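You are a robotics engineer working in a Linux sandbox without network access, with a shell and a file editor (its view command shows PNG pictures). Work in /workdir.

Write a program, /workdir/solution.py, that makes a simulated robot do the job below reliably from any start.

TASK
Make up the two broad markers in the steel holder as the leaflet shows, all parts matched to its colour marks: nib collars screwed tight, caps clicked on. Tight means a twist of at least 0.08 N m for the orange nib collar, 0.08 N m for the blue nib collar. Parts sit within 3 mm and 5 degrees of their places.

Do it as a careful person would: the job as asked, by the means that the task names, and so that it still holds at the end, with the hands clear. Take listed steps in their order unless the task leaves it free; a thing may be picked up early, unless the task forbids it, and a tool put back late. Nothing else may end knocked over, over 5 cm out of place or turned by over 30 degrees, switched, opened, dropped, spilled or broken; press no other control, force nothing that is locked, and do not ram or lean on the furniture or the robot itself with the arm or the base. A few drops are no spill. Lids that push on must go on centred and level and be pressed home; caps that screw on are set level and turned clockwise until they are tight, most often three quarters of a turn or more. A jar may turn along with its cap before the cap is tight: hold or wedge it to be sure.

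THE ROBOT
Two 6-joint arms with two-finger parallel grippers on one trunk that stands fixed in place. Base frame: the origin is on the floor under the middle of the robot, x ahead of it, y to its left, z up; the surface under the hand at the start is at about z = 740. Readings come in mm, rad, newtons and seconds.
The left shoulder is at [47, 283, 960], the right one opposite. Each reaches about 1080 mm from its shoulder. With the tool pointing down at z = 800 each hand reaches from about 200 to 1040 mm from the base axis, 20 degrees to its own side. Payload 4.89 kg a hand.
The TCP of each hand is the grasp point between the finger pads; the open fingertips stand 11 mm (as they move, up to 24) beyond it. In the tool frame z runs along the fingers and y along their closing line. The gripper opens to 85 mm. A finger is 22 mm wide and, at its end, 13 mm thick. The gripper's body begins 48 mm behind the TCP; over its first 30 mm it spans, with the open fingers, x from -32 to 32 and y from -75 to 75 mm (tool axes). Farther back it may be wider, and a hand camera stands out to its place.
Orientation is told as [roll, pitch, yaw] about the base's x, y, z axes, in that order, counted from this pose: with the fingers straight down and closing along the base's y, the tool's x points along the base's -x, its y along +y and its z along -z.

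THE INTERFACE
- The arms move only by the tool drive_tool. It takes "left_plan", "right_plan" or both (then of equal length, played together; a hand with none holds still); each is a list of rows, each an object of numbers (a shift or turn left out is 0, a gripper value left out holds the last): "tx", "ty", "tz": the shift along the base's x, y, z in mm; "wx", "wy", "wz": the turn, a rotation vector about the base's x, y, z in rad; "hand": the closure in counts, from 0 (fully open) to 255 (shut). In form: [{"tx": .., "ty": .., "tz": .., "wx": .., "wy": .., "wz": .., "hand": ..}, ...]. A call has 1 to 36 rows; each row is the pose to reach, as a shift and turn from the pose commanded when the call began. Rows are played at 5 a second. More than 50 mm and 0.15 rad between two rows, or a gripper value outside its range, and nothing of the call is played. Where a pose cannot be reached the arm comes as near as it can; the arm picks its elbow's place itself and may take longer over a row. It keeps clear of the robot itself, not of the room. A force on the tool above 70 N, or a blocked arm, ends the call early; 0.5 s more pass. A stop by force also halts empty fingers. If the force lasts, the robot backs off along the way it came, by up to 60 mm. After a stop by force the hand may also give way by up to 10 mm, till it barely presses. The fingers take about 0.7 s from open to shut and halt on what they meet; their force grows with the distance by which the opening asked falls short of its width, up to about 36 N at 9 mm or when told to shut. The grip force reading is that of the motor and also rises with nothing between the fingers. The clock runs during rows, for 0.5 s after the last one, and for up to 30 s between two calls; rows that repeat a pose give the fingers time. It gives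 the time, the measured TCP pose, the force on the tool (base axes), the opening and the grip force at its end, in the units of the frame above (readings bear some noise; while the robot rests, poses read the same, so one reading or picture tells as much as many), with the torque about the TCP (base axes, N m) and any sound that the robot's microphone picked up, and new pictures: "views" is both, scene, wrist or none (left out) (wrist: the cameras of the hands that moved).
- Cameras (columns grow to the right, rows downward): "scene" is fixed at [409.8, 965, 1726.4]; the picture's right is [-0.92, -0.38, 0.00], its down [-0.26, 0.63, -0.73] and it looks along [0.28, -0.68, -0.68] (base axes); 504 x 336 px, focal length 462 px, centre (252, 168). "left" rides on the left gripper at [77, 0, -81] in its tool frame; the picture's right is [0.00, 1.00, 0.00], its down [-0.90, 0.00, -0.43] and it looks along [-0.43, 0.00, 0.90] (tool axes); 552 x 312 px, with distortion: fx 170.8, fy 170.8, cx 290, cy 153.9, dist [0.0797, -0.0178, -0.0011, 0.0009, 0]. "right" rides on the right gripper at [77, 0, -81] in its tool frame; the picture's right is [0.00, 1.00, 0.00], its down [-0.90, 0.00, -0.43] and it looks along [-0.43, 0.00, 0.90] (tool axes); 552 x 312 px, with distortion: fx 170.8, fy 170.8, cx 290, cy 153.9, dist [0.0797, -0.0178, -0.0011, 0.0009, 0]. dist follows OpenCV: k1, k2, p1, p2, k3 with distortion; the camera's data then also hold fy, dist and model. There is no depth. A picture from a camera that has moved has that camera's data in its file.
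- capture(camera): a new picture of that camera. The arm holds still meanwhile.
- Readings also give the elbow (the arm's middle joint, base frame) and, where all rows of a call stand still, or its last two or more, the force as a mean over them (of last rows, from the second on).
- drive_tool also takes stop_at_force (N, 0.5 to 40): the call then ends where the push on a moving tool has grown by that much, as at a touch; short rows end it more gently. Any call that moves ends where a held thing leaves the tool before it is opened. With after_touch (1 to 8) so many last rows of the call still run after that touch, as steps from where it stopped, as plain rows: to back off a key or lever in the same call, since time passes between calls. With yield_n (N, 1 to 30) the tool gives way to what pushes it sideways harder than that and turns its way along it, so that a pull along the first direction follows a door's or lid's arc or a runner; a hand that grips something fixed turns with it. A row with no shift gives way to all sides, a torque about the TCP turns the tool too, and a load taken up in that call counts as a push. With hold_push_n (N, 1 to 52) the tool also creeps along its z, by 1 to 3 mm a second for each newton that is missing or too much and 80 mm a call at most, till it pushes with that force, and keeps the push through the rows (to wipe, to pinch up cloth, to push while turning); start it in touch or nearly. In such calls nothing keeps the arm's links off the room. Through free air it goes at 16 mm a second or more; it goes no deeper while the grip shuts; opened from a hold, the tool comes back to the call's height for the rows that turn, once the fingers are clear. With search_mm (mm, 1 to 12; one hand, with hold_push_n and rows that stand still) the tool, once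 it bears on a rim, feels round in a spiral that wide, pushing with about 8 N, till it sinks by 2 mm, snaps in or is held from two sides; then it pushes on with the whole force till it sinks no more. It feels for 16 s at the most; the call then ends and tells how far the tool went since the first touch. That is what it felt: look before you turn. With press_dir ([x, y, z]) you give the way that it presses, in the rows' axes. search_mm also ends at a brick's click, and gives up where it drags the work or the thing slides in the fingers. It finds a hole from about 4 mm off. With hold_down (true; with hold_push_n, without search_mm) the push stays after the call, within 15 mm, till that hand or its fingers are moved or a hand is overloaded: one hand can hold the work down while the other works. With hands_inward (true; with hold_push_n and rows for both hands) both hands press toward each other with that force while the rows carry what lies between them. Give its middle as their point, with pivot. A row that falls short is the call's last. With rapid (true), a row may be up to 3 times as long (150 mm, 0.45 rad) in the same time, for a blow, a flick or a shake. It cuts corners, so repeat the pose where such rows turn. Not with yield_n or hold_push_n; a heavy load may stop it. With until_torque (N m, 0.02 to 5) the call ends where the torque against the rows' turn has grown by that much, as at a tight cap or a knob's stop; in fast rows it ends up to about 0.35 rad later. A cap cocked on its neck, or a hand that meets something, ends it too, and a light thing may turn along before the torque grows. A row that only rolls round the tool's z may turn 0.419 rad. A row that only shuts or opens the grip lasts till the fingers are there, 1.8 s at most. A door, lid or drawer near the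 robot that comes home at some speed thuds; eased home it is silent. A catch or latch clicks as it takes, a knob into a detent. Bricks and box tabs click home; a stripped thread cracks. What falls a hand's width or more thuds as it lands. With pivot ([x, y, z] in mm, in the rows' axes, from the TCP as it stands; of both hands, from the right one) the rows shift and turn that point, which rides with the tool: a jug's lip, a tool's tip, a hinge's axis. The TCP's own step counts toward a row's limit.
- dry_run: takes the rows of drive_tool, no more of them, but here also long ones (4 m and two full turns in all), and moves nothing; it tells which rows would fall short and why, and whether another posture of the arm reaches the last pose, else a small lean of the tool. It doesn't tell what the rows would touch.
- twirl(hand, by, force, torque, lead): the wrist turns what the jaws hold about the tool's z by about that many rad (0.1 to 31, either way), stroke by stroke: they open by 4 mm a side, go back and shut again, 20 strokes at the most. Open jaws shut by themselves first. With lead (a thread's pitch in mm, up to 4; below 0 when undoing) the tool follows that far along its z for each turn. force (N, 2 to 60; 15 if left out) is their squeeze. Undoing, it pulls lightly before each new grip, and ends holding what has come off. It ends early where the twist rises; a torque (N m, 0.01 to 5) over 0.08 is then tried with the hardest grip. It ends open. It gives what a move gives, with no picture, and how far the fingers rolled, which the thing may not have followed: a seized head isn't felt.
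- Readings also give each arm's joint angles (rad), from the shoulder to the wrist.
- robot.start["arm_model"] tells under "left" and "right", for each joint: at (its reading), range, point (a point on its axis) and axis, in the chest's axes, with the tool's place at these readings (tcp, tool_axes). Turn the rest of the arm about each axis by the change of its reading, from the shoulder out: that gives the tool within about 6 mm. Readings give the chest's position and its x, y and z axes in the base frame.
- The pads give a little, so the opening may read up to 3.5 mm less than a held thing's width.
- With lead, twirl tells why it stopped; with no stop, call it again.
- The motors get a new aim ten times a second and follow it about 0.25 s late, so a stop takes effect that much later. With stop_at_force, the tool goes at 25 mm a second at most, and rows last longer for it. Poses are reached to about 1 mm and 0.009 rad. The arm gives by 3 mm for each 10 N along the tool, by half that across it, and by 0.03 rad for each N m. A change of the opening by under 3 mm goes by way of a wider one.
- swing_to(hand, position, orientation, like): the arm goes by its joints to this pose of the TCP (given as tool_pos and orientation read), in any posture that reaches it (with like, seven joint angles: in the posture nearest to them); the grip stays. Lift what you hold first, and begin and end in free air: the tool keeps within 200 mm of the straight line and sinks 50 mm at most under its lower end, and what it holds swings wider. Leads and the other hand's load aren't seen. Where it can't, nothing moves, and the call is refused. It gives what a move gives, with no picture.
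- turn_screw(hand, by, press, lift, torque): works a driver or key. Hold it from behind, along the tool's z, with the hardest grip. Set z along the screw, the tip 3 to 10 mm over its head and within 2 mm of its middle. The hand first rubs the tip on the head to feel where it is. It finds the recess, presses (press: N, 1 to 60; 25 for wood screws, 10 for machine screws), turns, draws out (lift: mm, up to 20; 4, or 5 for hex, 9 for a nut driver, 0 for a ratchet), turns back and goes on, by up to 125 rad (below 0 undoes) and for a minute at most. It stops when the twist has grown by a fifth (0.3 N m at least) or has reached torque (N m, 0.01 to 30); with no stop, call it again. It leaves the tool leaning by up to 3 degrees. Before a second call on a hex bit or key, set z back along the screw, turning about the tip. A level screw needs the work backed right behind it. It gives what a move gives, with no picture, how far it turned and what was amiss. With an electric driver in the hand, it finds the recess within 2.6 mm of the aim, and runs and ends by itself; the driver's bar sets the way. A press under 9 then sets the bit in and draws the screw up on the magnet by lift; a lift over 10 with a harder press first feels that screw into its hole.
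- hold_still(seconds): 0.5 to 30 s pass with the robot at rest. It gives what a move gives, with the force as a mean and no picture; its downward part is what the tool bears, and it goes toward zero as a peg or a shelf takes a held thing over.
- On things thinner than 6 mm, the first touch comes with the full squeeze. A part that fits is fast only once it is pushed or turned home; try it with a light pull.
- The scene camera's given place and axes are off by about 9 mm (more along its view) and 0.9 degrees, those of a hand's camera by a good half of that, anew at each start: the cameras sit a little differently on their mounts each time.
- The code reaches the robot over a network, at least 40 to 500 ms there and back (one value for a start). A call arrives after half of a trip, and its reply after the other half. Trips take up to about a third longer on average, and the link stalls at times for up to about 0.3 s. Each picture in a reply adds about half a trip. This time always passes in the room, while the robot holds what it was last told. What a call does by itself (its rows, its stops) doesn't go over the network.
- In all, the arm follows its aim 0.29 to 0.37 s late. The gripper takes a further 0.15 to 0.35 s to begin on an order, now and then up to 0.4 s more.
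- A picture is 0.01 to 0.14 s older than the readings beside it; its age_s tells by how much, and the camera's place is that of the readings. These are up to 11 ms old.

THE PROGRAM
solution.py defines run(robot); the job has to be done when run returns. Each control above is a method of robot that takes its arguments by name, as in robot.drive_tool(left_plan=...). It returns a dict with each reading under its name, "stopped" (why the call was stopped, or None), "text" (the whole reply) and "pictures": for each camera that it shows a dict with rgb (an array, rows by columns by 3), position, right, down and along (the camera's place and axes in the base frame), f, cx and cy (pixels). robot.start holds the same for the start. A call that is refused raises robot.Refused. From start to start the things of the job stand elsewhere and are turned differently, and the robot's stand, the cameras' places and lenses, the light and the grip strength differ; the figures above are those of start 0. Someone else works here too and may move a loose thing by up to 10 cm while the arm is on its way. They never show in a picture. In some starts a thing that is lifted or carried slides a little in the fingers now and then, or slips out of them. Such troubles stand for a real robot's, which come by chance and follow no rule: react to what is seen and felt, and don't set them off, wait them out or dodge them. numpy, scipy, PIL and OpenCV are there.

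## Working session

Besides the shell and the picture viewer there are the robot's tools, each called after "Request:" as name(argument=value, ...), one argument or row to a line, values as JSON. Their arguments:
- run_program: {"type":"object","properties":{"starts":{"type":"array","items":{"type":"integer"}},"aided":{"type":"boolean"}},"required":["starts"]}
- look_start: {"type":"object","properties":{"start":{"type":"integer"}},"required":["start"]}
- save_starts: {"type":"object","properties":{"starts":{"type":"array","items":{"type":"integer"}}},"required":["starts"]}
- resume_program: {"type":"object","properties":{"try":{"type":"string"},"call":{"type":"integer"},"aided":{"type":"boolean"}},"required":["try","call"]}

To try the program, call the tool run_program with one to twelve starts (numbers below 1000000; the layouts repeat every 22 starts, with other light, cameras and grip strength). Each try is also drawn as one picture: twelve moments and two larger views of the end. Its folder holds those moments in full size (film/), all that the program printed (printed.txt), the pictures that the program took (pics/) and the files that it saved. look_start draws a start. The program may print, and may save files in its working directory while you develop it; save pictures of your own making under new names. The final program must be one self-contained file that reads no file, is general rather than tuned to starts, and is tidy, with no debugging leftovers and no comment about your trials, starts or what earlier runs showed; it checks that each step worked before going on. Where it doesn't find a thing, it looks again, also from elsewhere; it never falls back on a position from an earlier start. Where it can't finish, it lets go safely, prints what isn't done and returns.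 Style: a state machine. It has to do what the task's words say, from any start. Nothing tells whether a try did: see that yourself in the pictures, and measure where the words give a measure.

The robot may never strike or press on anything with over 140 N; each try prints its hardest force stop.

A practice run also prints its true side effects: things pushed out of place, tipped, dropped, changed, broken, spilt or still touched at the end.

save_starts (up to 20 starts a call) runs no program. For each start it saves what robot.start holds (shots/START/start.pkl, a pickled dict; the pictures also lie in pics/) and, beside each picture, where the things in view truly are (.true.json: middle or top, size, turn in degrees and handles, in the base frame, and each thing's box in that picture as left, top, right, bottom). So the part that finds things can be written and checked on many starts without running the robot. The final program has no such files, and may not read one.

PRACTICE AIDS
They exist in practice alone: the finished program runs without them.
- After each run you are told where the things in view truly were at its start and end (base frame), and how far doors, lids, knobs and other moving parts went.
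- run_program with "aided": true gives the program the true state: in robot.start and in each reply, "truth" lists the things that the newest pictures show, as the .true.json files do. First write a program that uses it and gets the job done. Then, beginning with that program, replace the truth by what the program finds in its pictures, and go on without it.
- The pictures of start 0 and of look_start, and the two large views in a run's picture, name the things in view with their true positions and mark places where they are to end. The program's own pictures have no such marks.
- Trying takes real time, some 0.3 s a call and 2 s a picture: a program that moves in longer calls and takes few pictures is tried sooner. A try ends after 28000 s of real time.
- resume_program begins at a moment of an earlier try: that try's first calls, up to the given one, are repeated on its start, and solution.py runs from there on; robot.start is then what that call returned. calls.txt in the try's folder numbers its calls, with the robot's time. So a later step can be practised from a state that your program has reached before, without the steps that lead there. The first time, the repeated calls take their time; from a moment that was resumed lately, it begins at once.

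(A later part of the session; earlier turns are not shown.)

Request:
run_program(
  starts=[0,2,3,4,7,9],
  aided=true,
)

```text
start 0: the program ran to its end; ended at 47 s after 16 calls; force stops 0; side effects: none; picture: runs/012_start0/film.png
truly, at the start (base frame, mm): orange marker barrel middle [719.0, -227.0, 756.0], turned 170.0 degrees; orange ink cartridge middle [841.0, 43.0, 798.0], turned -90.0 degrees; blue marker barrel middle [781.0, -117.0, 793.0], turned -15.0 degrees; blue ink cartridge middle [841.0, 107.0, 798.0], turned -90.0 degrees; orange nib collar middle [664.0, 360.0, 767.0], turned 64.0 degrees; orange broad marker cap middle [795.0, 115.0, 766.0], turned 117.0 degrees; blue nib collar middle [918.0, -33.0, 767.0], turned -174.0 degrees; blue broad marker cap middle [612.0, 207.0, 758.0], turned 75.0 degrees; steel marker holder middle [726.0, 75.0, 766.0], turned -90.0 degrees
truly, at the end (base frame, mm): orange marker barrel middle [719.0, -227.0, 756.0], turned 170.0 degrees; orange ink cartridge middle [841.0, 43.0, 798.0], turned -90.0 degrees; blue marker barrel middle [781.0, -117.0, 793.0], turned -15.0 degrees; blue ink cartridge middle [841.0, 107.0, 798.0], turned -90.0 degrees; orange nib collar middle [664.0, 360.0, 767.0], turned 64.0 degrees; orange broad marker cap middle [795.0, 115.0, 766.0], turned 117.0 degrees; blue nib collar middle [918.0, -33.0, 767.0], turned -174.0 degrees; blue broad marker cap middle [612.0, 207.0, 758.0], turned 75.0 degrees; steel marker holder middle [726.0, 75.0, 766.0], turned -90.0 degrees; marker project board middle [766.0, 75.0, 757.0], turned -90.0 degrees; broad marker leaflet middle [1078.0, 108.0, 873.0], turned -99.0 degrees

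start 2: the program ran to its end; ended at 47 s after 16 calls; force stops 0; side effects: none; picture: runs/012_start2/film.png
truly, at the start (base frame, mm): orange marker barrel middle [741.0, -319.0, 785.0], turned -94.0 degrees; orange ink cartridge middle [841.0, -57.0, 798.0], turned -90.0 degrees; blue marker barrel middle [684.0, 163.0, 793.0], turned -105.0 degrees; blue ink cartridge middle [841.0, 7.0, 798.0], turned -90.0 degrees; orange nib collar middle [750.0, 137.0, 775.0], turned -179.0 degrees; orange broad marker cap middle [600.0, -83.0, 754.0], turned 84.0 degrees; blue nib collar middle [787.0, -39.0, 775.0], turned -173.0 degrees; blue broad marker cap middle [885.0, 172.0, 766.0], turned 172.0 degrees; steel marker holder middle [726.0, -25.0, 766.0], turned -90.0 degrees; marker project board middle [766.0, -25.0, 757.0], turned -90.0 degrees
truly, at the end (base frame, mm): orange marker barrel middle [741.0, -319.0, 785.0], turned -94.0 degrees; orange ink cartridge middle [841.0, -57.0, 798.0], turned -90.0 degrees; blue marker barrel middle [684.0, 163.0, 793.0], turned -105.0 degrees; blue ink cartridge middle [841.0, 7.0, 798.0], turned -90.0 degrees; orange nib collar middle [750.0, 137.0, 775.0], turned -179.0 degrees; orange broad marker cap middle [600.0, -83.0, 754.0], turned 84.0 degrees; blue nib collar middle [787.0, -39.0, 775.0], turned -173.0 degrees; blue broad marker cap middle [885.0, 172.0, 766.0], turned 172.0 degrees; steel marker holder middle [726.0, -25.0, 766.0], turned -90.0 degrees; marker project board middle [766.0, -25.0, 757.0], turned -90.0 degrees; broad marker leaflet middle [1075.0, -38.0, 873.0], turned -88.0 degrees

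start 3: the program ran to its end; ended at 54 s after 16 calls; force stops 0; side effects: none; picture: runs/012_start3/film.png
truly, at the start (base frame, mm): orange marker barrel middle [786.0, -152.0, 793.0], turned 30.0 degrees; orange ink cartridge middle [841.0, -57.0, 798.0], turned -90.0 degrees; blue marker barrel middle [955.0, 112.0, 756.0], turned -173.0 degrees; blue ink cartridge middle [841.0, 7.0, 798.0], turned -90.0 degrees; orange nib collar middle [642.0, 78.0, 775.0], turned 94.0 degrees; orange broad marker cap middle [931.0, -76.0, 758.0], turned -58.0 degrees; blue nib collar middle [667.0, -236.0, 775.0], turned 68.0 degrees; blue broad marker cap middle [916.0, -199.0, 755.0], turned 90.0 degrees; steel marker holder middle [726.0, -25.0, 766.0], turned -90.0 degrees; marker project board middle [766.0, -25.0, 757.0], turned -90.0 degrees
truly, at the end (base frame, mm): orange marker barrel middle [786.0, -152.0, 793.0], turned 30.0 degrees; orange ink cartridge middle [841.0, -57.0, 798.0], turned -90.0 degrees; blue marker barrel middle [955.0, 112.0, 756.0], turned -173.0 degrees; blue ink cartridge middle [841.0, 7.0, 798.0], turned -90.0 degrees; orange nib collar middle [642.0, 78.0, 775.0], turned 94.0 degrees; orange broad marker cap middle [931.0, -76.0, 758.0], turned -58.0 degrees; blue broad marker cap middle [916.0, -199.0, 755.0], turned 90.0 degrees; steel marker holder middle [726.0, -25.0, 766.0], turned -90.0 degrees; marker project board middle [766.0, -25.0, 757.0], turned -90.0 degrees

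start 4: the program ran to its end; ended at 50 s after 16 calls; force stops 0; side effects: none; picture: runs/012_start4/film.png
truly, at the start (base frame, mm): orange marker barrel middle [757.0, -242.0, 756.0], turned 178.0 degrees; orange ink cartridge middle [891.0, 43.0, 798.0], turned -90.0 degrees; blue marker barrel middle [835.0, 211.0, 793.0], turned -156.0 degrees; blue ink cartridge middle [891.0, 107.0, 798.0], turned -90.0 degrees; orange nib collar middle [712.0, 361.0, 755.0], turned -7.0 degrees; orange broad marker cap middle [925.0, -45.0, 766.0], turned 165.0 degrees; blue nib collar middle [932.0, 137.0, 775.0], turned 179.0 degrees; blue broad marker cap middle [694.0, 152.0, 766.0], turned 66.0 degrees; steel marker holder middle [776.0, 75.0, 766.0], turned -90.0 degrees
truly, at the end (base frame, mm): orange marker barrel middle [757.0, -242.0, 756.0], turned 178.0 degrees; orange ink cartridge middle [891.0, 43.0, 798.0], turned -90.0 degrees; blue marker barrel middle [835.0, 211.0, 793.0], turned -156.0 degrees; blue ink cartridge middle [891.0, 107.0, 798.0], turned -90.0 degrees; orange nib collar middle [712.0, 361.0, 755.0], turned -7.0 degrees; orange broad marker cap middle [925.0, -45.0, 766.0], turned 165.0 degrees; blue nib collar middle [932.0, 137.0, 775.0], turned 179.0 degrees; blue broad marker cap middle [694.0, 152.0, 766.0], turned 66.0 degrees; steel marker holder middle [776.0, 75.0, 766.0], turned -90.0 degrees; marker project board middle [816.0, 75.0, 757.0], turned -90.0 degrees; broad marker leaflet middle [1178.0, 175.0, 873.0], turned -81.0 degrees

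start 7: the program ran to its end; ended at 46 s after 16 calls; force stops 0; side effects: none; picture: runs/012_start7/film.png
truly, at the start (base frame, mm): orange marker barrel middle [854.0, -348.0, 785.0], turned -33.0 degrees; orange ink cartridge middle [891.0, -107.0, 798.0], turned -90.0 degrees; blue marker barrel middle [657.0, 116.0, 785.0], turned -155.0 degrees; blue ink cartridge middle [891.0, -43.0, 798.0], turned -90.0 degrees; orange nib collar middle [796.0, 86.0, 775.0], turned 89.0 degrees; orange broad marker cap middle [886.0, 3.0, 766.0], turned -30.0 degrees; blue nib collar middle [1009.0, -225.0, 753.0], turned -98.0 degrees; blue broad marker cap middle [857.0, 177.0, 755.0], turned 178.0 degrees; steel marker holder middle [776.0, -75.0, 766.0], turned -90.0 degrees; marker project board middle [816.0, -75.0, 757.0], turned -90.0 degrees
truly, at the end (base frame, mm): orange marker barrel middle [854.0, -348.0, 785.0], turned -33.0 degrees; orange ink cartridge middle [891.0, -107.0, 798.0], turned -90.0 degrees; blue marker barrel middle [657.0, 116.0, 785.0], turned -155.0 degrees; blue ink cartridge middle [891.0, -43.0, 798.0], turned -90.0 degrees; orange nib collar middle [796.0, 86.0, 775.0], turned 89.0 degrees; orange broad marker cap middle [886.0, 3.0, 766.0], turned -30.0 degrees; blue nib collar middle [1009.0, -225.0, 753.0], turned -98.0 degrees; blue broad marker cap middle [857.0, 177.0, 755.0], turned 178.0 degrees; steel marker holder middle [776.0, -75.0, 766.0], turned -90.0 degrees; marker project board middle [816.0, -75.0, 757.0], turned -90.0 degrees

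start 9: the program ran to its end; ended at 46 s after 16 calls; force stops 0; side effects: none; picture: runs/012_start9/film.png
truly, at the start (base frame, mm): orange marker barrel middle [647.0, -89.0, 793.0], turned -164.0 degrees; orange ink cartridge middle [841.0, -57.0, 798.0], turned -90.0 degrees; blue marker barrel middle [962.0, 78.0, 756.0], turned -171.0 degrees; blue ink cartridge middle [841.0, 7.0, 798.0], turned -90.0 degrees; orange nib collar middle [877.0, 272.0, 753.0], turned -154.0 degrees; orange broad marker cap middle [620.0, -149.0, 758.0], turned -161.0 degrees; blue nib collar middle [802.0, -303.0, 767.0], turned -150.0 degrees; blue broad marker cap middle [783.0, 299.0, 758.0], turned 135.0 degrees; steel marker holder middle [726.0, -25.0, 766.0], turned -90.0 degrees; marker project board middle [766.0, -25.0, 757.0], turned -90.0 degrees
truly, at the end (base frame, mm): orange marker barrel middle [647.0, -89.0, 793.0], turned -164.0 degrees; orange ink cartridge middle [841.0, -57.0, 798.0], turned -90.0 degrees; blue ink cartridge middle [841.0, 7.0, 798.0], turned -90.0 degrees; orange nib collar middle [877.0, 272.0, 753.0], turned -154.0 degrees; orange broad marker cap middle [620.0, -149.0, 758.0], turned -161.0 degrees; blue nib collar middle [802.0, -303.0, 767.0], turned -150.0 degrees; blue broad marker cap middle [783.0, 299.0, 758.0], turned 135.0 degrees; steel marker holder middle [726.0, -25.0, 766.0], turned -90.0 degrees; marker project board middle [766.0, -25.0, 757.0], turned -90.0 degrees; broad marker leaflet middle [1132.0, 47.0, 873.0], turned -89.0 degrees
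```

```bash
cd /workdir; mkdir -p data; for s in 0 2 3 4 7 9; do cp runs/012_start$s/cal.pkl data/$s.pkl; done; python3 - <<'E'
import pickle,cv2,numpy as np
ims=[]
for s in (7,9):
    T,out=pickle.load(open(f'data/{s}.pkl','rb'))
    ims+=[cv2.resize(o['pic']['rgb'][:,:,::-1],None,fx=1.6,fy=1.6,interpolation=cv2.INTER_CUBIC) for o in (out[0],out[3] if s==7 else out[2])]
cv2.imwrite('tmp/a.png',np.vstack([np.hstack(ims[i:i+2]) for i in (0,2)]))
E
```

```text
(no output)
```

View /workdir/tmp/a.png

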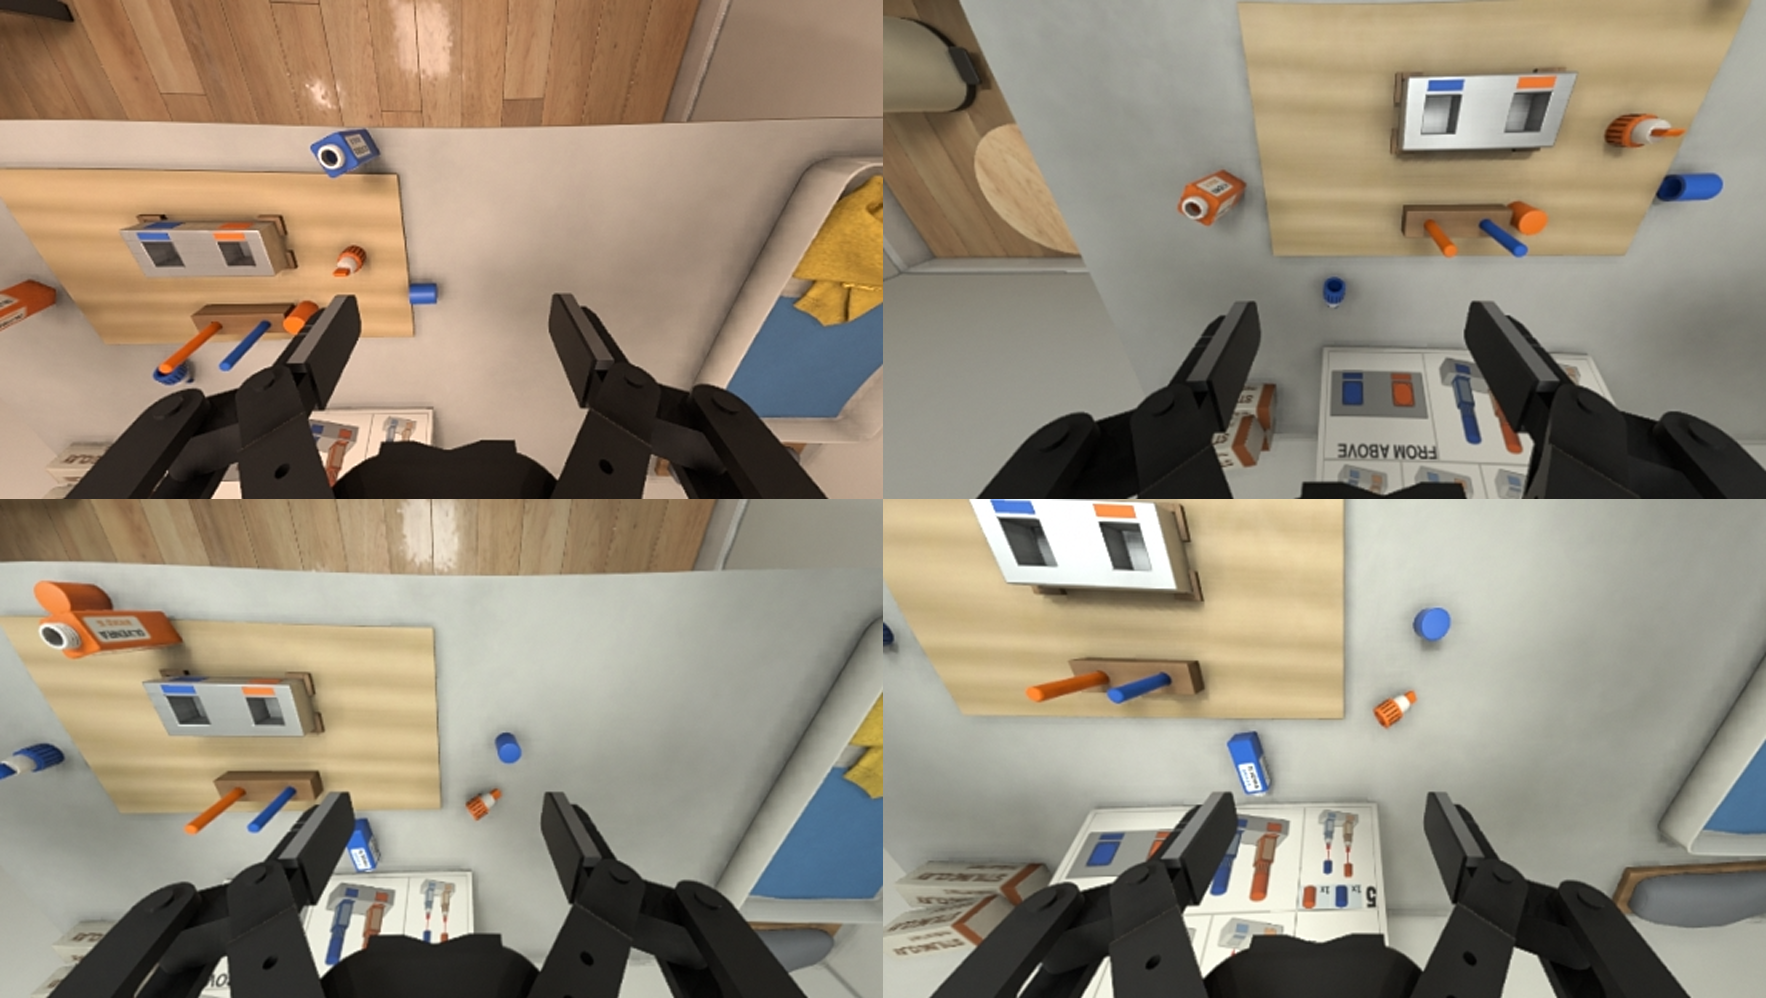

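```bash
cd /workdir; mkdir -p src; cat > src/a_head.py <<'E'
"""Make up two broad markers in the steel holder: barrels, cartridges, nib collars, caps.

The hand cameras calibrate themselves on the holder and find the parts by fitting their shapes.
A state machine then takes the parts one by one in the leaflet's order. Lengths are in mm and
angles in rad. Poses are 4x4 matrices; a part's frame has its origin at the foot and z along its axis.
"""
import itertools
from dataclasses import dataclass

import cv2
import numpy as np
from scipy.optimize import least_squares
from scipy.spatial.transform import Rotation

SIDES = {"left": 1, "right": -1}
COLOURS = ("orange", "blue")
KINDS = ("barrel", "cartridge", "collar", "cap")
X, Y, Z = np.eye(3)
TOOL_DOWN = np.diag([-1.0, 1.0, -1.0])
TABLE_GUESS = 740.0


class Trouble(Exception):
    """A step did not work; the state machine decides how to go on."""


# ---------------------------------------------------------------- geometry

def unit(v):
    return v / np.linalg.norm(v, axis=-1, keepdims=True)


def turn(vector):
    return cv2.Rodrigues(np.asarray(vector, float))[0]


def turn_vector(rotation):
    return Rotation.from_matrix(rotation).as_rotvec()


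def frame(rotation=np.eye(3), origin=(0, 0, 0)):
    pose = np.eye(4)
    pose[:3, :3], pose[:3, 3] = rotation, origin
    return pose


def inverse(pose):
    return frame(pose[:3, :3].T, -pose[:3, :3].T @ pose[:3, 3])


def carry(pose, points):
    return np.asarray(points, float) @ pose[:3, :3].T + pose[:3, 3]


def shifted(pose, shift):
    return frame(pose[:3, :3], pose[:3, 3] + shift)


def turned(pose, vector, pivot):
    rotation = turn(vector)
    return frame(rotation, pivot - rotation @ pivot) @ pose


def angle_between(a, b):
    return np.arctan2(np.linalg.norm(np.cross(a, b)), np.dot(a, b))


def turn_onto(a, b):
    """The shortest turn that takes direction a to direction b, as a rotation vector."""
    axis = np.cross(a, b)
    return axis / max(np.linalg.norm(axis), 1e-9) * angle_between(a, b)


def circle(radius, corners=24):
    angles = np.arange(corners) * 2 * np.pi / corners
    return radius * np.c_[np.cos(angles), np.sin(angles)]


def rectangle(half_x, half_y, corner=0.0):
    """Corners of a rectangle, counter-clockwise, optionally cut off."""
    quarter = [(half_x, half_y - corner), (half_x - corner, half_y)] if corner else [(half_x, half_y)]
    quarter = np.array(quarter, float)
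    half = np.vstack([quarter, quarter[::-1] * (-1, 1)])
    return np.vstack([half, -half])


def prism(outline, low, high, top_outline=None):
    top_outline = outline if top_outline is None else top_outline
    return np.vstack([np.c_[outline, np.full(len(outline), low)], np.c_[top_outline, np.full(len(outline), high)]])


def box_corners(low, high):
    return np.array(list(itertools.product(*zip(low, high))), float)
E
cat > src/c_view.py <<'E'


# ---------------------------------------------------------------- pictures

COLOUR_AXES = {"orange": (1.0, -1.5, 0.5), "blue": (-0.6, -0.3, 0.9)}
COLOUR_RAMPS = {"orange": (0.18, 0.30), "blue": (0.15, 0.35)}


class Camera:
    """What is learnt about one hand camera: its white balance and how it sits on its mount."""

    def __init__(self):
        self.gains = None
        self.error = np.zeros(6)

    def balance(self, rgb):
        image = rgb.astype(np.float32)
        if self.gains is None:
            pixels = image.reshape(-1, 3) + 1
            ratios = pixels / pixels[:, 1:2]
            grey = (np.abs(np.log(ratios)).max(1) < 0.23) & (pixels.min(1) > 70) & (pixels.max(1) < 240)
            self.gains = 1 / np.median(ratios[grey], 0) if grey.sum() > 500 else np.ones(3)
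        return image * self.gains.astype(np.float32)


class View:
    """One picture of a hand camera with its colour maps and the part of it that the hand leaves free."""

    def __init__(self, picture, camera, tool, gap):
        self.camera, self.picture, self.tool = camera, picture, tool
        u, _, vt = np.linalg.svd(np.c_[picture["right"], picture["down"], picture["along"]])
        self.given = frame(u @ vt, picture["position"])
        self.image = camera.balance(picture["rgb"])
        self.height, self.width = self.image.shape[:2]
        self.strength, self.mask = {}, {}
        for colour in COLOURS:
            low, high = COLOUR_RAMPS[colour]
            self.strength[colour] = self.image @ np.float32(COLOUR_AXES[colour])
            self.mask[colour] = np.clip((self.strength[colour] / (self.image.max(2) + 12) - low) / (high - low), 0, 1)
        self.update_pose()
        self.free = np.ones((self.height, self.width), np.float32)
        for low, high in finger_boxes(gap):
            self.paint(self.free, carry(tool, box_corners(low, high)), 0)

    def update_pose(self):
        self.pose = self.given @ frame(turn(self.camera.error[3:]), self.camera.error[:3])
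        self.eye = self.pose[:3, 3]

    def flatten(self, points):
        """Points on the ideal image plane; those behind the camera land far outside the picture."""
        local = (points - self.eye) @ self.pose[:3, :3]
        return np.clip(local[..., :2] / np.maximum(local[..., 2:], 1.0), -2.2, 2.2)

    def project(self, points):
        flat = self.flatten(points)
        x, y = flat[..., 0], flat[..., 1]
        k1, k2, p1, p2, k3 = self.picture.get("dist", np.zeros(5))
        r2 = np.minimum(x * x + y * y, 3.6)
        radial = 1 + r2 * (k1 + r2 * (k2 + r2 * k3))
        flat[..., 0], flat[..., 1] = (x * radial + 2 * p1 * x * y + p2 * (r2 + 2 * x * x),
                                      y * radial + 2 * p2 * x * y + p1 * (r2 + 2 * y * y))
        picture = self.picture
        return flat * (picture["f"], picture.get("fy", picture["f"])) + (picture["cx"], picture["cy"])

    def scale(self, point):
        """Pixels per mm at a point."""
        return self.picture["f"] / max((point - self.eye) @ self.pose[:3, 2], 1.0)

    def sees(self, points):
        return sample(self.free, self.project(points)) > 0.9

    def paint(self, canvas, points, value):
        fill_hull(canvas, self.project(points), value)


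def fill_hull(canvas, pixels, value):
    cv2.fillConvexPoly(canvas, cv2.convexHull(np.rint(pixels * 16).astype(np.int32)), value, cv2.LINE_8, 4)


def sample(image, pixels, method=cv2.INTER_LINEAR):
    """Image values at any array of pixel positions; zero outside the picture."""
    flat = pixels.reshape(-1, 2).astype(np.float32)
    padded = np.resize(flat, (max(1, -(-len(flat) // 256)), 256, 2))
    values = cv2.remap(image, padded, None, method, borderMode=cv2.BORDER_CONSTANT)
    return values.ravel()[:len(flat)].reshape(pixels.shape[:-1])


def find_drops(image, pixels, normals, reach):
    """Offset and size of the steepest drop of the image along each normal."""
    steps = np.arange(-reach - 1, reach + 1.01, 0.25)
    profile = sample(image, pixels[:, None] + steps[:, None] * normals[:, None], cv2.INTER_CUBIC)
    drop, places = profile[:, :-6] - profile[:, 6:], steps[3:-3]
    peak = np.where((drop[:, 1:-1] >= drop[:, :-2]) & (drop[:, 1:-1] > drop[:, 2:]), drop[:, 1:-1], 0)
    best = (peak * (1 - 0.4 * (places[1:-1] / reach) ** 2)).argmax(1)
    rows = np.arange(len(best))
    before, middle, after = (drop[rows, best + k] for k in range(3))
    fraction = np.clip(0.5 * (before - after) / np.minimum(before - 2 * middle + after, -1e-6), -1, 1)
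    return places[best + 1] + 0.25 * fraction, peak[rows, best]


def image_normals(view, points, tangents):
    """Pixels of the points, and the unit normals to the right of their tangents in the picture."""
    pixels = view.project(points)
    along = unit(view.project(points + 0.1 * tangents) - pixels + 1e-9)
    return pixels, np.c_[-along[:, 1], along[:, 0]]


# ---------------------------------------------------------------- the holder

def rim_samples(centre, half, count, outward):
    """Points round a rectangle on the holder's top, with tangents that keep the steel on their left."""
    corners = rectangle(*half)[::-outward] + centre
    following = np.roll(corners, -1, 0)
    share = np.linspace(0.15, 0.85, count)[:, None, None]
    points = (corners + share * (following - corners)).reshape(-1, 2)
    tangents = np.tile(unit(following - corners), (count, 1))
    return np.c_[points, np.zeros(len(points))], -np.c_[tangents, np.zeros(len(points))]


class Holder:
    """The steel holder. Its frame lies in the middle of its top, x pointing away from the colour marks."""

    def __init__(self, place, orange_side):
        self.place = np.array(place, float)
        self.socket_y = {"orange": SOCKET_SPACING / 2 * orange_side, "blue": -SOCKET_SPACING / 2 * orange_side}
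        rims = [(rim_samples((0, 0), HOLDER_TOP_HALF, 12, 1), 2)]
        for colour, y in self.socket_y.items():
            rims.append((rim_samples((0, y), (SOCKET_HALF, SOCKET_HALF), 6, -1), 2))
            rims.append((rim_samples((MARK_X, y), MARK_HALF, 6, -1), 0 if colour == "blue" else 2))
        self.points = np.vstack([rim[0] for rim, _ in rims])
        self.tangents = np.vstack([rim[1] for rim, _ in rims])
        self.channels = np.concatenate([np.full(len(rim[0]), channel) for rim, channel in rims])

    @property
    def pose(self):
        return frame(turn(Z * self.place[3]), self.place[:3])

    def seat(self, colour, kind):
        """The pose in which a part belongs."""
        return self.pose @ frame(origin=(0, self.socket_y[colour], SHAPES[kind].seat))

    def best_shift(self, view, reach):
        """The shift in the picture that lays the holder's edges best onto the edges seen."""
        pose = self.pose
        pixels, normals = image_normals(view, carry(pose, self.points), self.tangents @ pose[:3, :3].T)
        shifts = np.array(list(itertools.product(range(-reach, reach + 1), repeat=2)), float)
        total = np.zeros(len(shifts))
        for channel in (0, 2):
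            chosen = self.channels == channel
            image, places = np.ascontiguousarray(view.image[..., channel]), pixels[chosen] + shifts[:, None]
            drop = sample(image, places - 1.2 * normals[chosen]) - sample(image, places + 1.2 * normals[chosen])
            total += (np.clip(drop, -10, 40) * sample(view.free, places + 1.2 * normals[chosen])).sum(1)
        return shifts[total.argmax()], total.max() / len(pixels) / 40

    def match(self, view, reach, shift=0.0):
        """Pairs the holder's edge points with edges in the picture."""
        pose = self.pose
        pixels, normals = image_normals(view, carry(pose, self.points), self.tangents @ pose[:3, :3].T)
        pixels += shift
        offsets, drops = np.zeros((2, len(pixels)))
        for channel in (0, 2):
            chosen = self.channels == channel
            image = np.ascontiguousarray(view.image[..., channel])
            offsets[chosen], drops[chosen] = find_drops(image, pixels[chosen], normals[chosen], reach)
        good = (drops > 15) & (sample(view.free, pixels + (reach + 1) * normals) > 0.9)
        return self.points[good], (pixels + offsets[:, None] * normals)[good], normals[good]

    def adjust(self, views, cameras=(), reaches=(3, 2, 1.5), shifts=None, spread=(20, 20, 6, 0.3)):
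        """Fits the holder's place, and the mounts of the given cameras, to the views.

        Returns the share of the edge points that fit in each view."""
        guess = self.place.copy()

        def residuals(values):
            self.place = values[:4]
            for camera, error in zip(cameras, values[4:].reshape(-1, 6)):
                camera.error = error
            pose, errors = self.pose, []
            for view, (points, found, normals) in zip(views, matches):
                view.update_pose()
                errors.append(((view.project(carry(pose, points)) - found) * normals).sum(1))
            return errors

        def weighted(values):
            errors = np.concatenate(residuals(values)) / tolerance
            mounts = values[4:].reshape(-1, 6) / MOUNT_SPREAD
            robust = np.sign(errors) * np.sqrt(np.log1p(errors ** 2))
            return np.r_[0.4 * robust, (values[:4] - guess) / spread, mounts.ravel()]

        for step, reach in enumerate(reaches):
            offsets = shifts if shifts is not None and step == 0 else [0.0] * len(views)
            matches = [self.match(view, reach, shift) for view, shift in zip(views, offsets)]
            tolerance = max(0.3, reach ** 2 / 10)
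            start = np.concatenate([self.place] + [camera.error for camera in cameras])
            fitted = residuals(least_squares(weighted, start, x_scale="jac", max_nfev=25).x)
        return np.array([(np.abs(errors) < 0.7).sum() / len(self.points) for errors in fitted])


def spot_holder(views):
    """Looks for the pair of colour marks beside two sockets; returns the holder or None."""
    height = TABLE_GUESS - TABLE_LEVEL
    grid = np.stack(np.meshgrid(np.arange(400.0, 1100, 2), np.arange(-600.0, 600, 2), [height]), -1)[:, :, 0]
    guesses = []
    for view in views:
        pixels, spots = view.project(grid), []
        for colour in COLOURS:
            plan = (sample(view.mask[colour], pixels) > 0.5).astype(np.uint8)
            _, _, stats, centres = cv2.connectedComponentsWithStats(plan)
            spots.append([grid[0, 0, :2] + 2 * c for c, s in zip(centres, stats) if 20 < s[cv2.CC_STAT_AREA] < 300])
        for orange, blue in itertools.product(*spots):
            if abs(np.linalg.norm(orange - blue) - SOCKET_SPACING) < 10:
                for side in (1, -1):
                    across = unit(orange - blue) * side
                    ahead = np.array([across[1], -across[0]])
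                    holder = Holder([*((orange + blue) / 2 - MARK_X * ahead), height, np.arctan2(*ahead[::-1])], side)
                    guesses.append((holder, view, *holder.best_shift(view, 5)))
    best, best_share = None, 0.45
    for holder, view, shift, _ in sorted(guesses, key=lambda guess: -guess[3])[:6]:
        share = holder.adjust([view], shifts=[shift], spread=(20, 20, 15, 0.3))[0]
        if share > best_share:
            best, best_share = holder, share
    return best


def calibrate(holder, views):
    """Fits the cameras' mounts and the holder's place together; returns the share of fitting edges per view."""
    cameras = list({id(view.camera): view.camera for view in views}.values())
    for _ in range(2):
        found = [holder.best_shift(view, 10) for view in views]
        usable = [k for k, (_, score) in enumerate(found) if score > 0.3]
        if usable:
            holder.adjust([views[k] for k in usable], cameras, (4, 3, 2), [found[k][0] for k in usable])
        for view in views:
            view.update_pose()
    return holder.adjust(views, cameras, (2, 1.5))
E
cat > src/b_shapes.py <<'E'


# ---------------------------------------------------------------- shapes

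HOLDER_TOP_HALF = (30.05, 72.9)
SOCKET_SPACING, SOCKET_HALF = 80.1, 16.77
MARK_X, MARK_HALF = -23.52, (4.14, 15.96)
BOARD_LEVEL, TABLE_LEVEL = -36.0, -44.0
MOUNT_SPREAD = np.array([4.0, 4.0, 7.0, 0.007, 0.007, 0.007])


def fingertip(gap):
    """How far the fingertips stand beyond the TCP at an opening."""
    return np.sqrt(57.5 ** 2 - (gap / 2 - 5.7) ** 2) - 33.0


def finger_boxes(gap):
    """Boxes in the tool's frame that cover the fingers, their links and the palm."""
    tip, inner = fingertip(gap), gap / 2
    one_side = [((-11, inner, tip - 20), (11, inner + 9, tip)),
                ((-11, inner, tip - 38), (11, inner + 15, tip - 20)),
                ((-19, inner + 2, tip - 58), (19, inner + 32, tip - 38)),
                ((-20, 9, -85), (20, 63 + gap / 10, tip - 58))]
    mirrored = [((low[0], -high[1], low[2]), (high[0], -low[1], high[2])) for low, high in one_side]
    return one_side + mirrored + [((-32, -40, -90), (32, 40, -60))]
E
cat > build.sh <<'E'
#!/bin/bash
cd /workdir; cat src/[a-y]_*.py > lib.py
E
chmod +x build.sh; ./build.sh
cat > devlib.py <<'E'
from lib import *
import pickle,time
np.set_printoptions(precision=2,suppress=True,linewidth=200)
def load(f):
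    T,out=pickle.load(open(f,'rb'))
    cams={s:Camera() for s in SIDES}
    views=[View(o.get('pic2',o['pic']),cams[o['side']],frame(o['R'],o['p']),o.get('gap',85)) for o in out]
    return T,cams,views
def load_cal(s):
    T,cams,views=load(f'data/{s}.pkl');h=spot_holder(views[:4]);sh=calibrate(h,views)
    return T,cams,views,h
def tile(ims,out,cols,scale=1):
    ims=[cv2.resize(np.clip(i,0,255).astype('u1'),None,fx=scale,fy=scale,interpolation=cv2.INTER_CUBIC) for i in ims]
    h=max(i.shape[0] for i in ims);w=max(i.shape[1] for i in ims);S=np.zeros((-(-len(ims)//cols)*h,cols*w,3),'u1')
    for k,i in enumerate(ims): S[k//cols*h:k//cols*h+i.shape[0],k%cols*w:k%cols*w+i.shape[1]]=i
    cv2.imwrite(out,S[:,:,::-1])
E
cat > t1.py <<'E'
from devlib import *
ims=[]
for s in (0,2,3,4,7,9):
    T,cams,views=load(f'data/{s}.pkl');t=time.time()
    h=spot_holder(views[:4]);p0=h.place.copy();t1=time.time()
    sh=calibrate(h,views)
    print(s,T['steel marker holder']['centre'],p0,h.place,h.socket_y['orange'],'t %.1f %.1f'%(t1-t,time.time()-t1));print('  ',sh);print('  ',[c.error*[1,1,1,1e3,1e3,1e3] for c in cams.values()],[c.gains for c in cams.values()])
    if s in(7,4,9):
        v=views[0 if s!=9 else 7];ims+=[v.image*(0.5+0.5*v.free[...,None]),np.stack([v.mask['orange'],0.2*v.free,v.mask['blue']],-1)*255]
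tile(ims,'tmp/a.png',2,1.3)
E
python3 t1.py
```

```text
0 [726.0, 75.0, 766.0] [726.32  74.94 773.29   0.02] [725.47  75.71 783.5   -0.  ] 40.05 t 1.0 5.0
   [0.95 0.88 0.99 0.76 0.93 0.93 0.98 1.   0.98 0.97 0.85 0.97 0.97 1.  ]
   [array([  0.23,   2.07, -10.03,  -9.83,  -6.13,  11.11]), array([ 8.19, -5.54,  1.53,  1.41,  2.4 , -7.63])] [array([0.99, 1.  , 1.09], dtype=float32), array([0.96, 1.  , 1.1 ], dtype=float32)]
2 [726.0, -25.0, 766.0] [732.62 -19.87 770.82   0.  ] [726.15 -25.15 784.23  -0.  ] 40.05 t 0.8 4.4
   [0.95 0.99 0.94 0.94 0.93 0.95 0.97 1.   0.97 0.98 0.96 0.98 0.98 0.92]
   [array([ -1.17,   5.63,  -3.34,   2.24, -12.69, -14.4 ]), array([ -4.44,   2.09, -16.41,   9.24,  -4.69,   4.72])] [array([0.95, 1.  , 1.1 ], dtype=float32), array([0.96, 1.  , 1.09], dtype=float32)]
3 [726.0, -25.0, 766.0] [732.84 -26.77 774.98   0.  ] [725.71 -24.82 783.95  -0.  ] 40.05 t 0.8 7.0
   [0.85 0.97 0.9  0.95 0.9  0.76 0.97 0.9  0.87 0.97 0.94 0.98 0.98 0.92]
   [array([ 3.66,  3.48, -0.37,  2.01, -1.65, 13.45]), array([ 0.13, -0.92, -9.87,  9.01,  1.23,  6.01])] [array([0.95, 1.  , 1.09], dtype=float32), array([0.99, 1.  , 1.07], dtype=float32)]
4 [776.0, 75.0, 766.0] [775.54  74.33 777.41   0.  ] [775.92  74.62 783.74  -0.  ] 40.05 t 1.0 5.6
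   [0.9  0.84 0.99 0.76 0.94 0.94 0.99 1.   0.99 0.76 0.79 0.93 0.95 0.89]
   [array([ 1.99,  1.06, -4.31, -4.39, -6.31, -2.72]), array([ 3.5 ,  3.11,  4.68, -2.67, -4.72, -1.88])] [array([0.96, 1.  , 1.1 ], dtype=float32), array([0.93, 1.  , 1.14], dtype=float32)]
7 [776.0, -75.0, 766.0] [773.78 -70.54 784.5   -0.  ] [775.31 -75.36 783.2   -0.  ] 40.05 t 0.9 5.1
   [0.9  1.   0.99 0.99 0.89 0.9  0.97 1.   0.94 0.95 0.9  0.97 0.99 0.94]
   [array([ 3.72,  0.57, -6.71, -4.16,  7.13,  4.75]), array([-6.62,  0.43,  2.91, -0.  ,  5.48,  1.89])] [array([0.88, 1.  , 1.14], dtype=float32), array([0.99, 1.  , 1.07], dtype=float32)]
9 [726.0, -25.0, 766.0] [720.81 -28.11 778.71   0.  ] [725.48 -25.58 783.55  -0.  ] 40.05 t 0.9 5.5
   [0.93 0.97 0.92 0.76 0.97 0.88 0.97 0.99 0.92 0.99 0.91 0.99 0.99 0.99]
   [array([ 6.16,  1.02, -8.11, -3.68,  9.89, -1.2 ]), array([ 1.  ,  3.02,  0.19, -3.33,  6.55,  9.4 ])] [array([1.01, 1.  , 1.07], dtype=float32), array([0.99, 1.  , 1.08], dtype=float32)]
```

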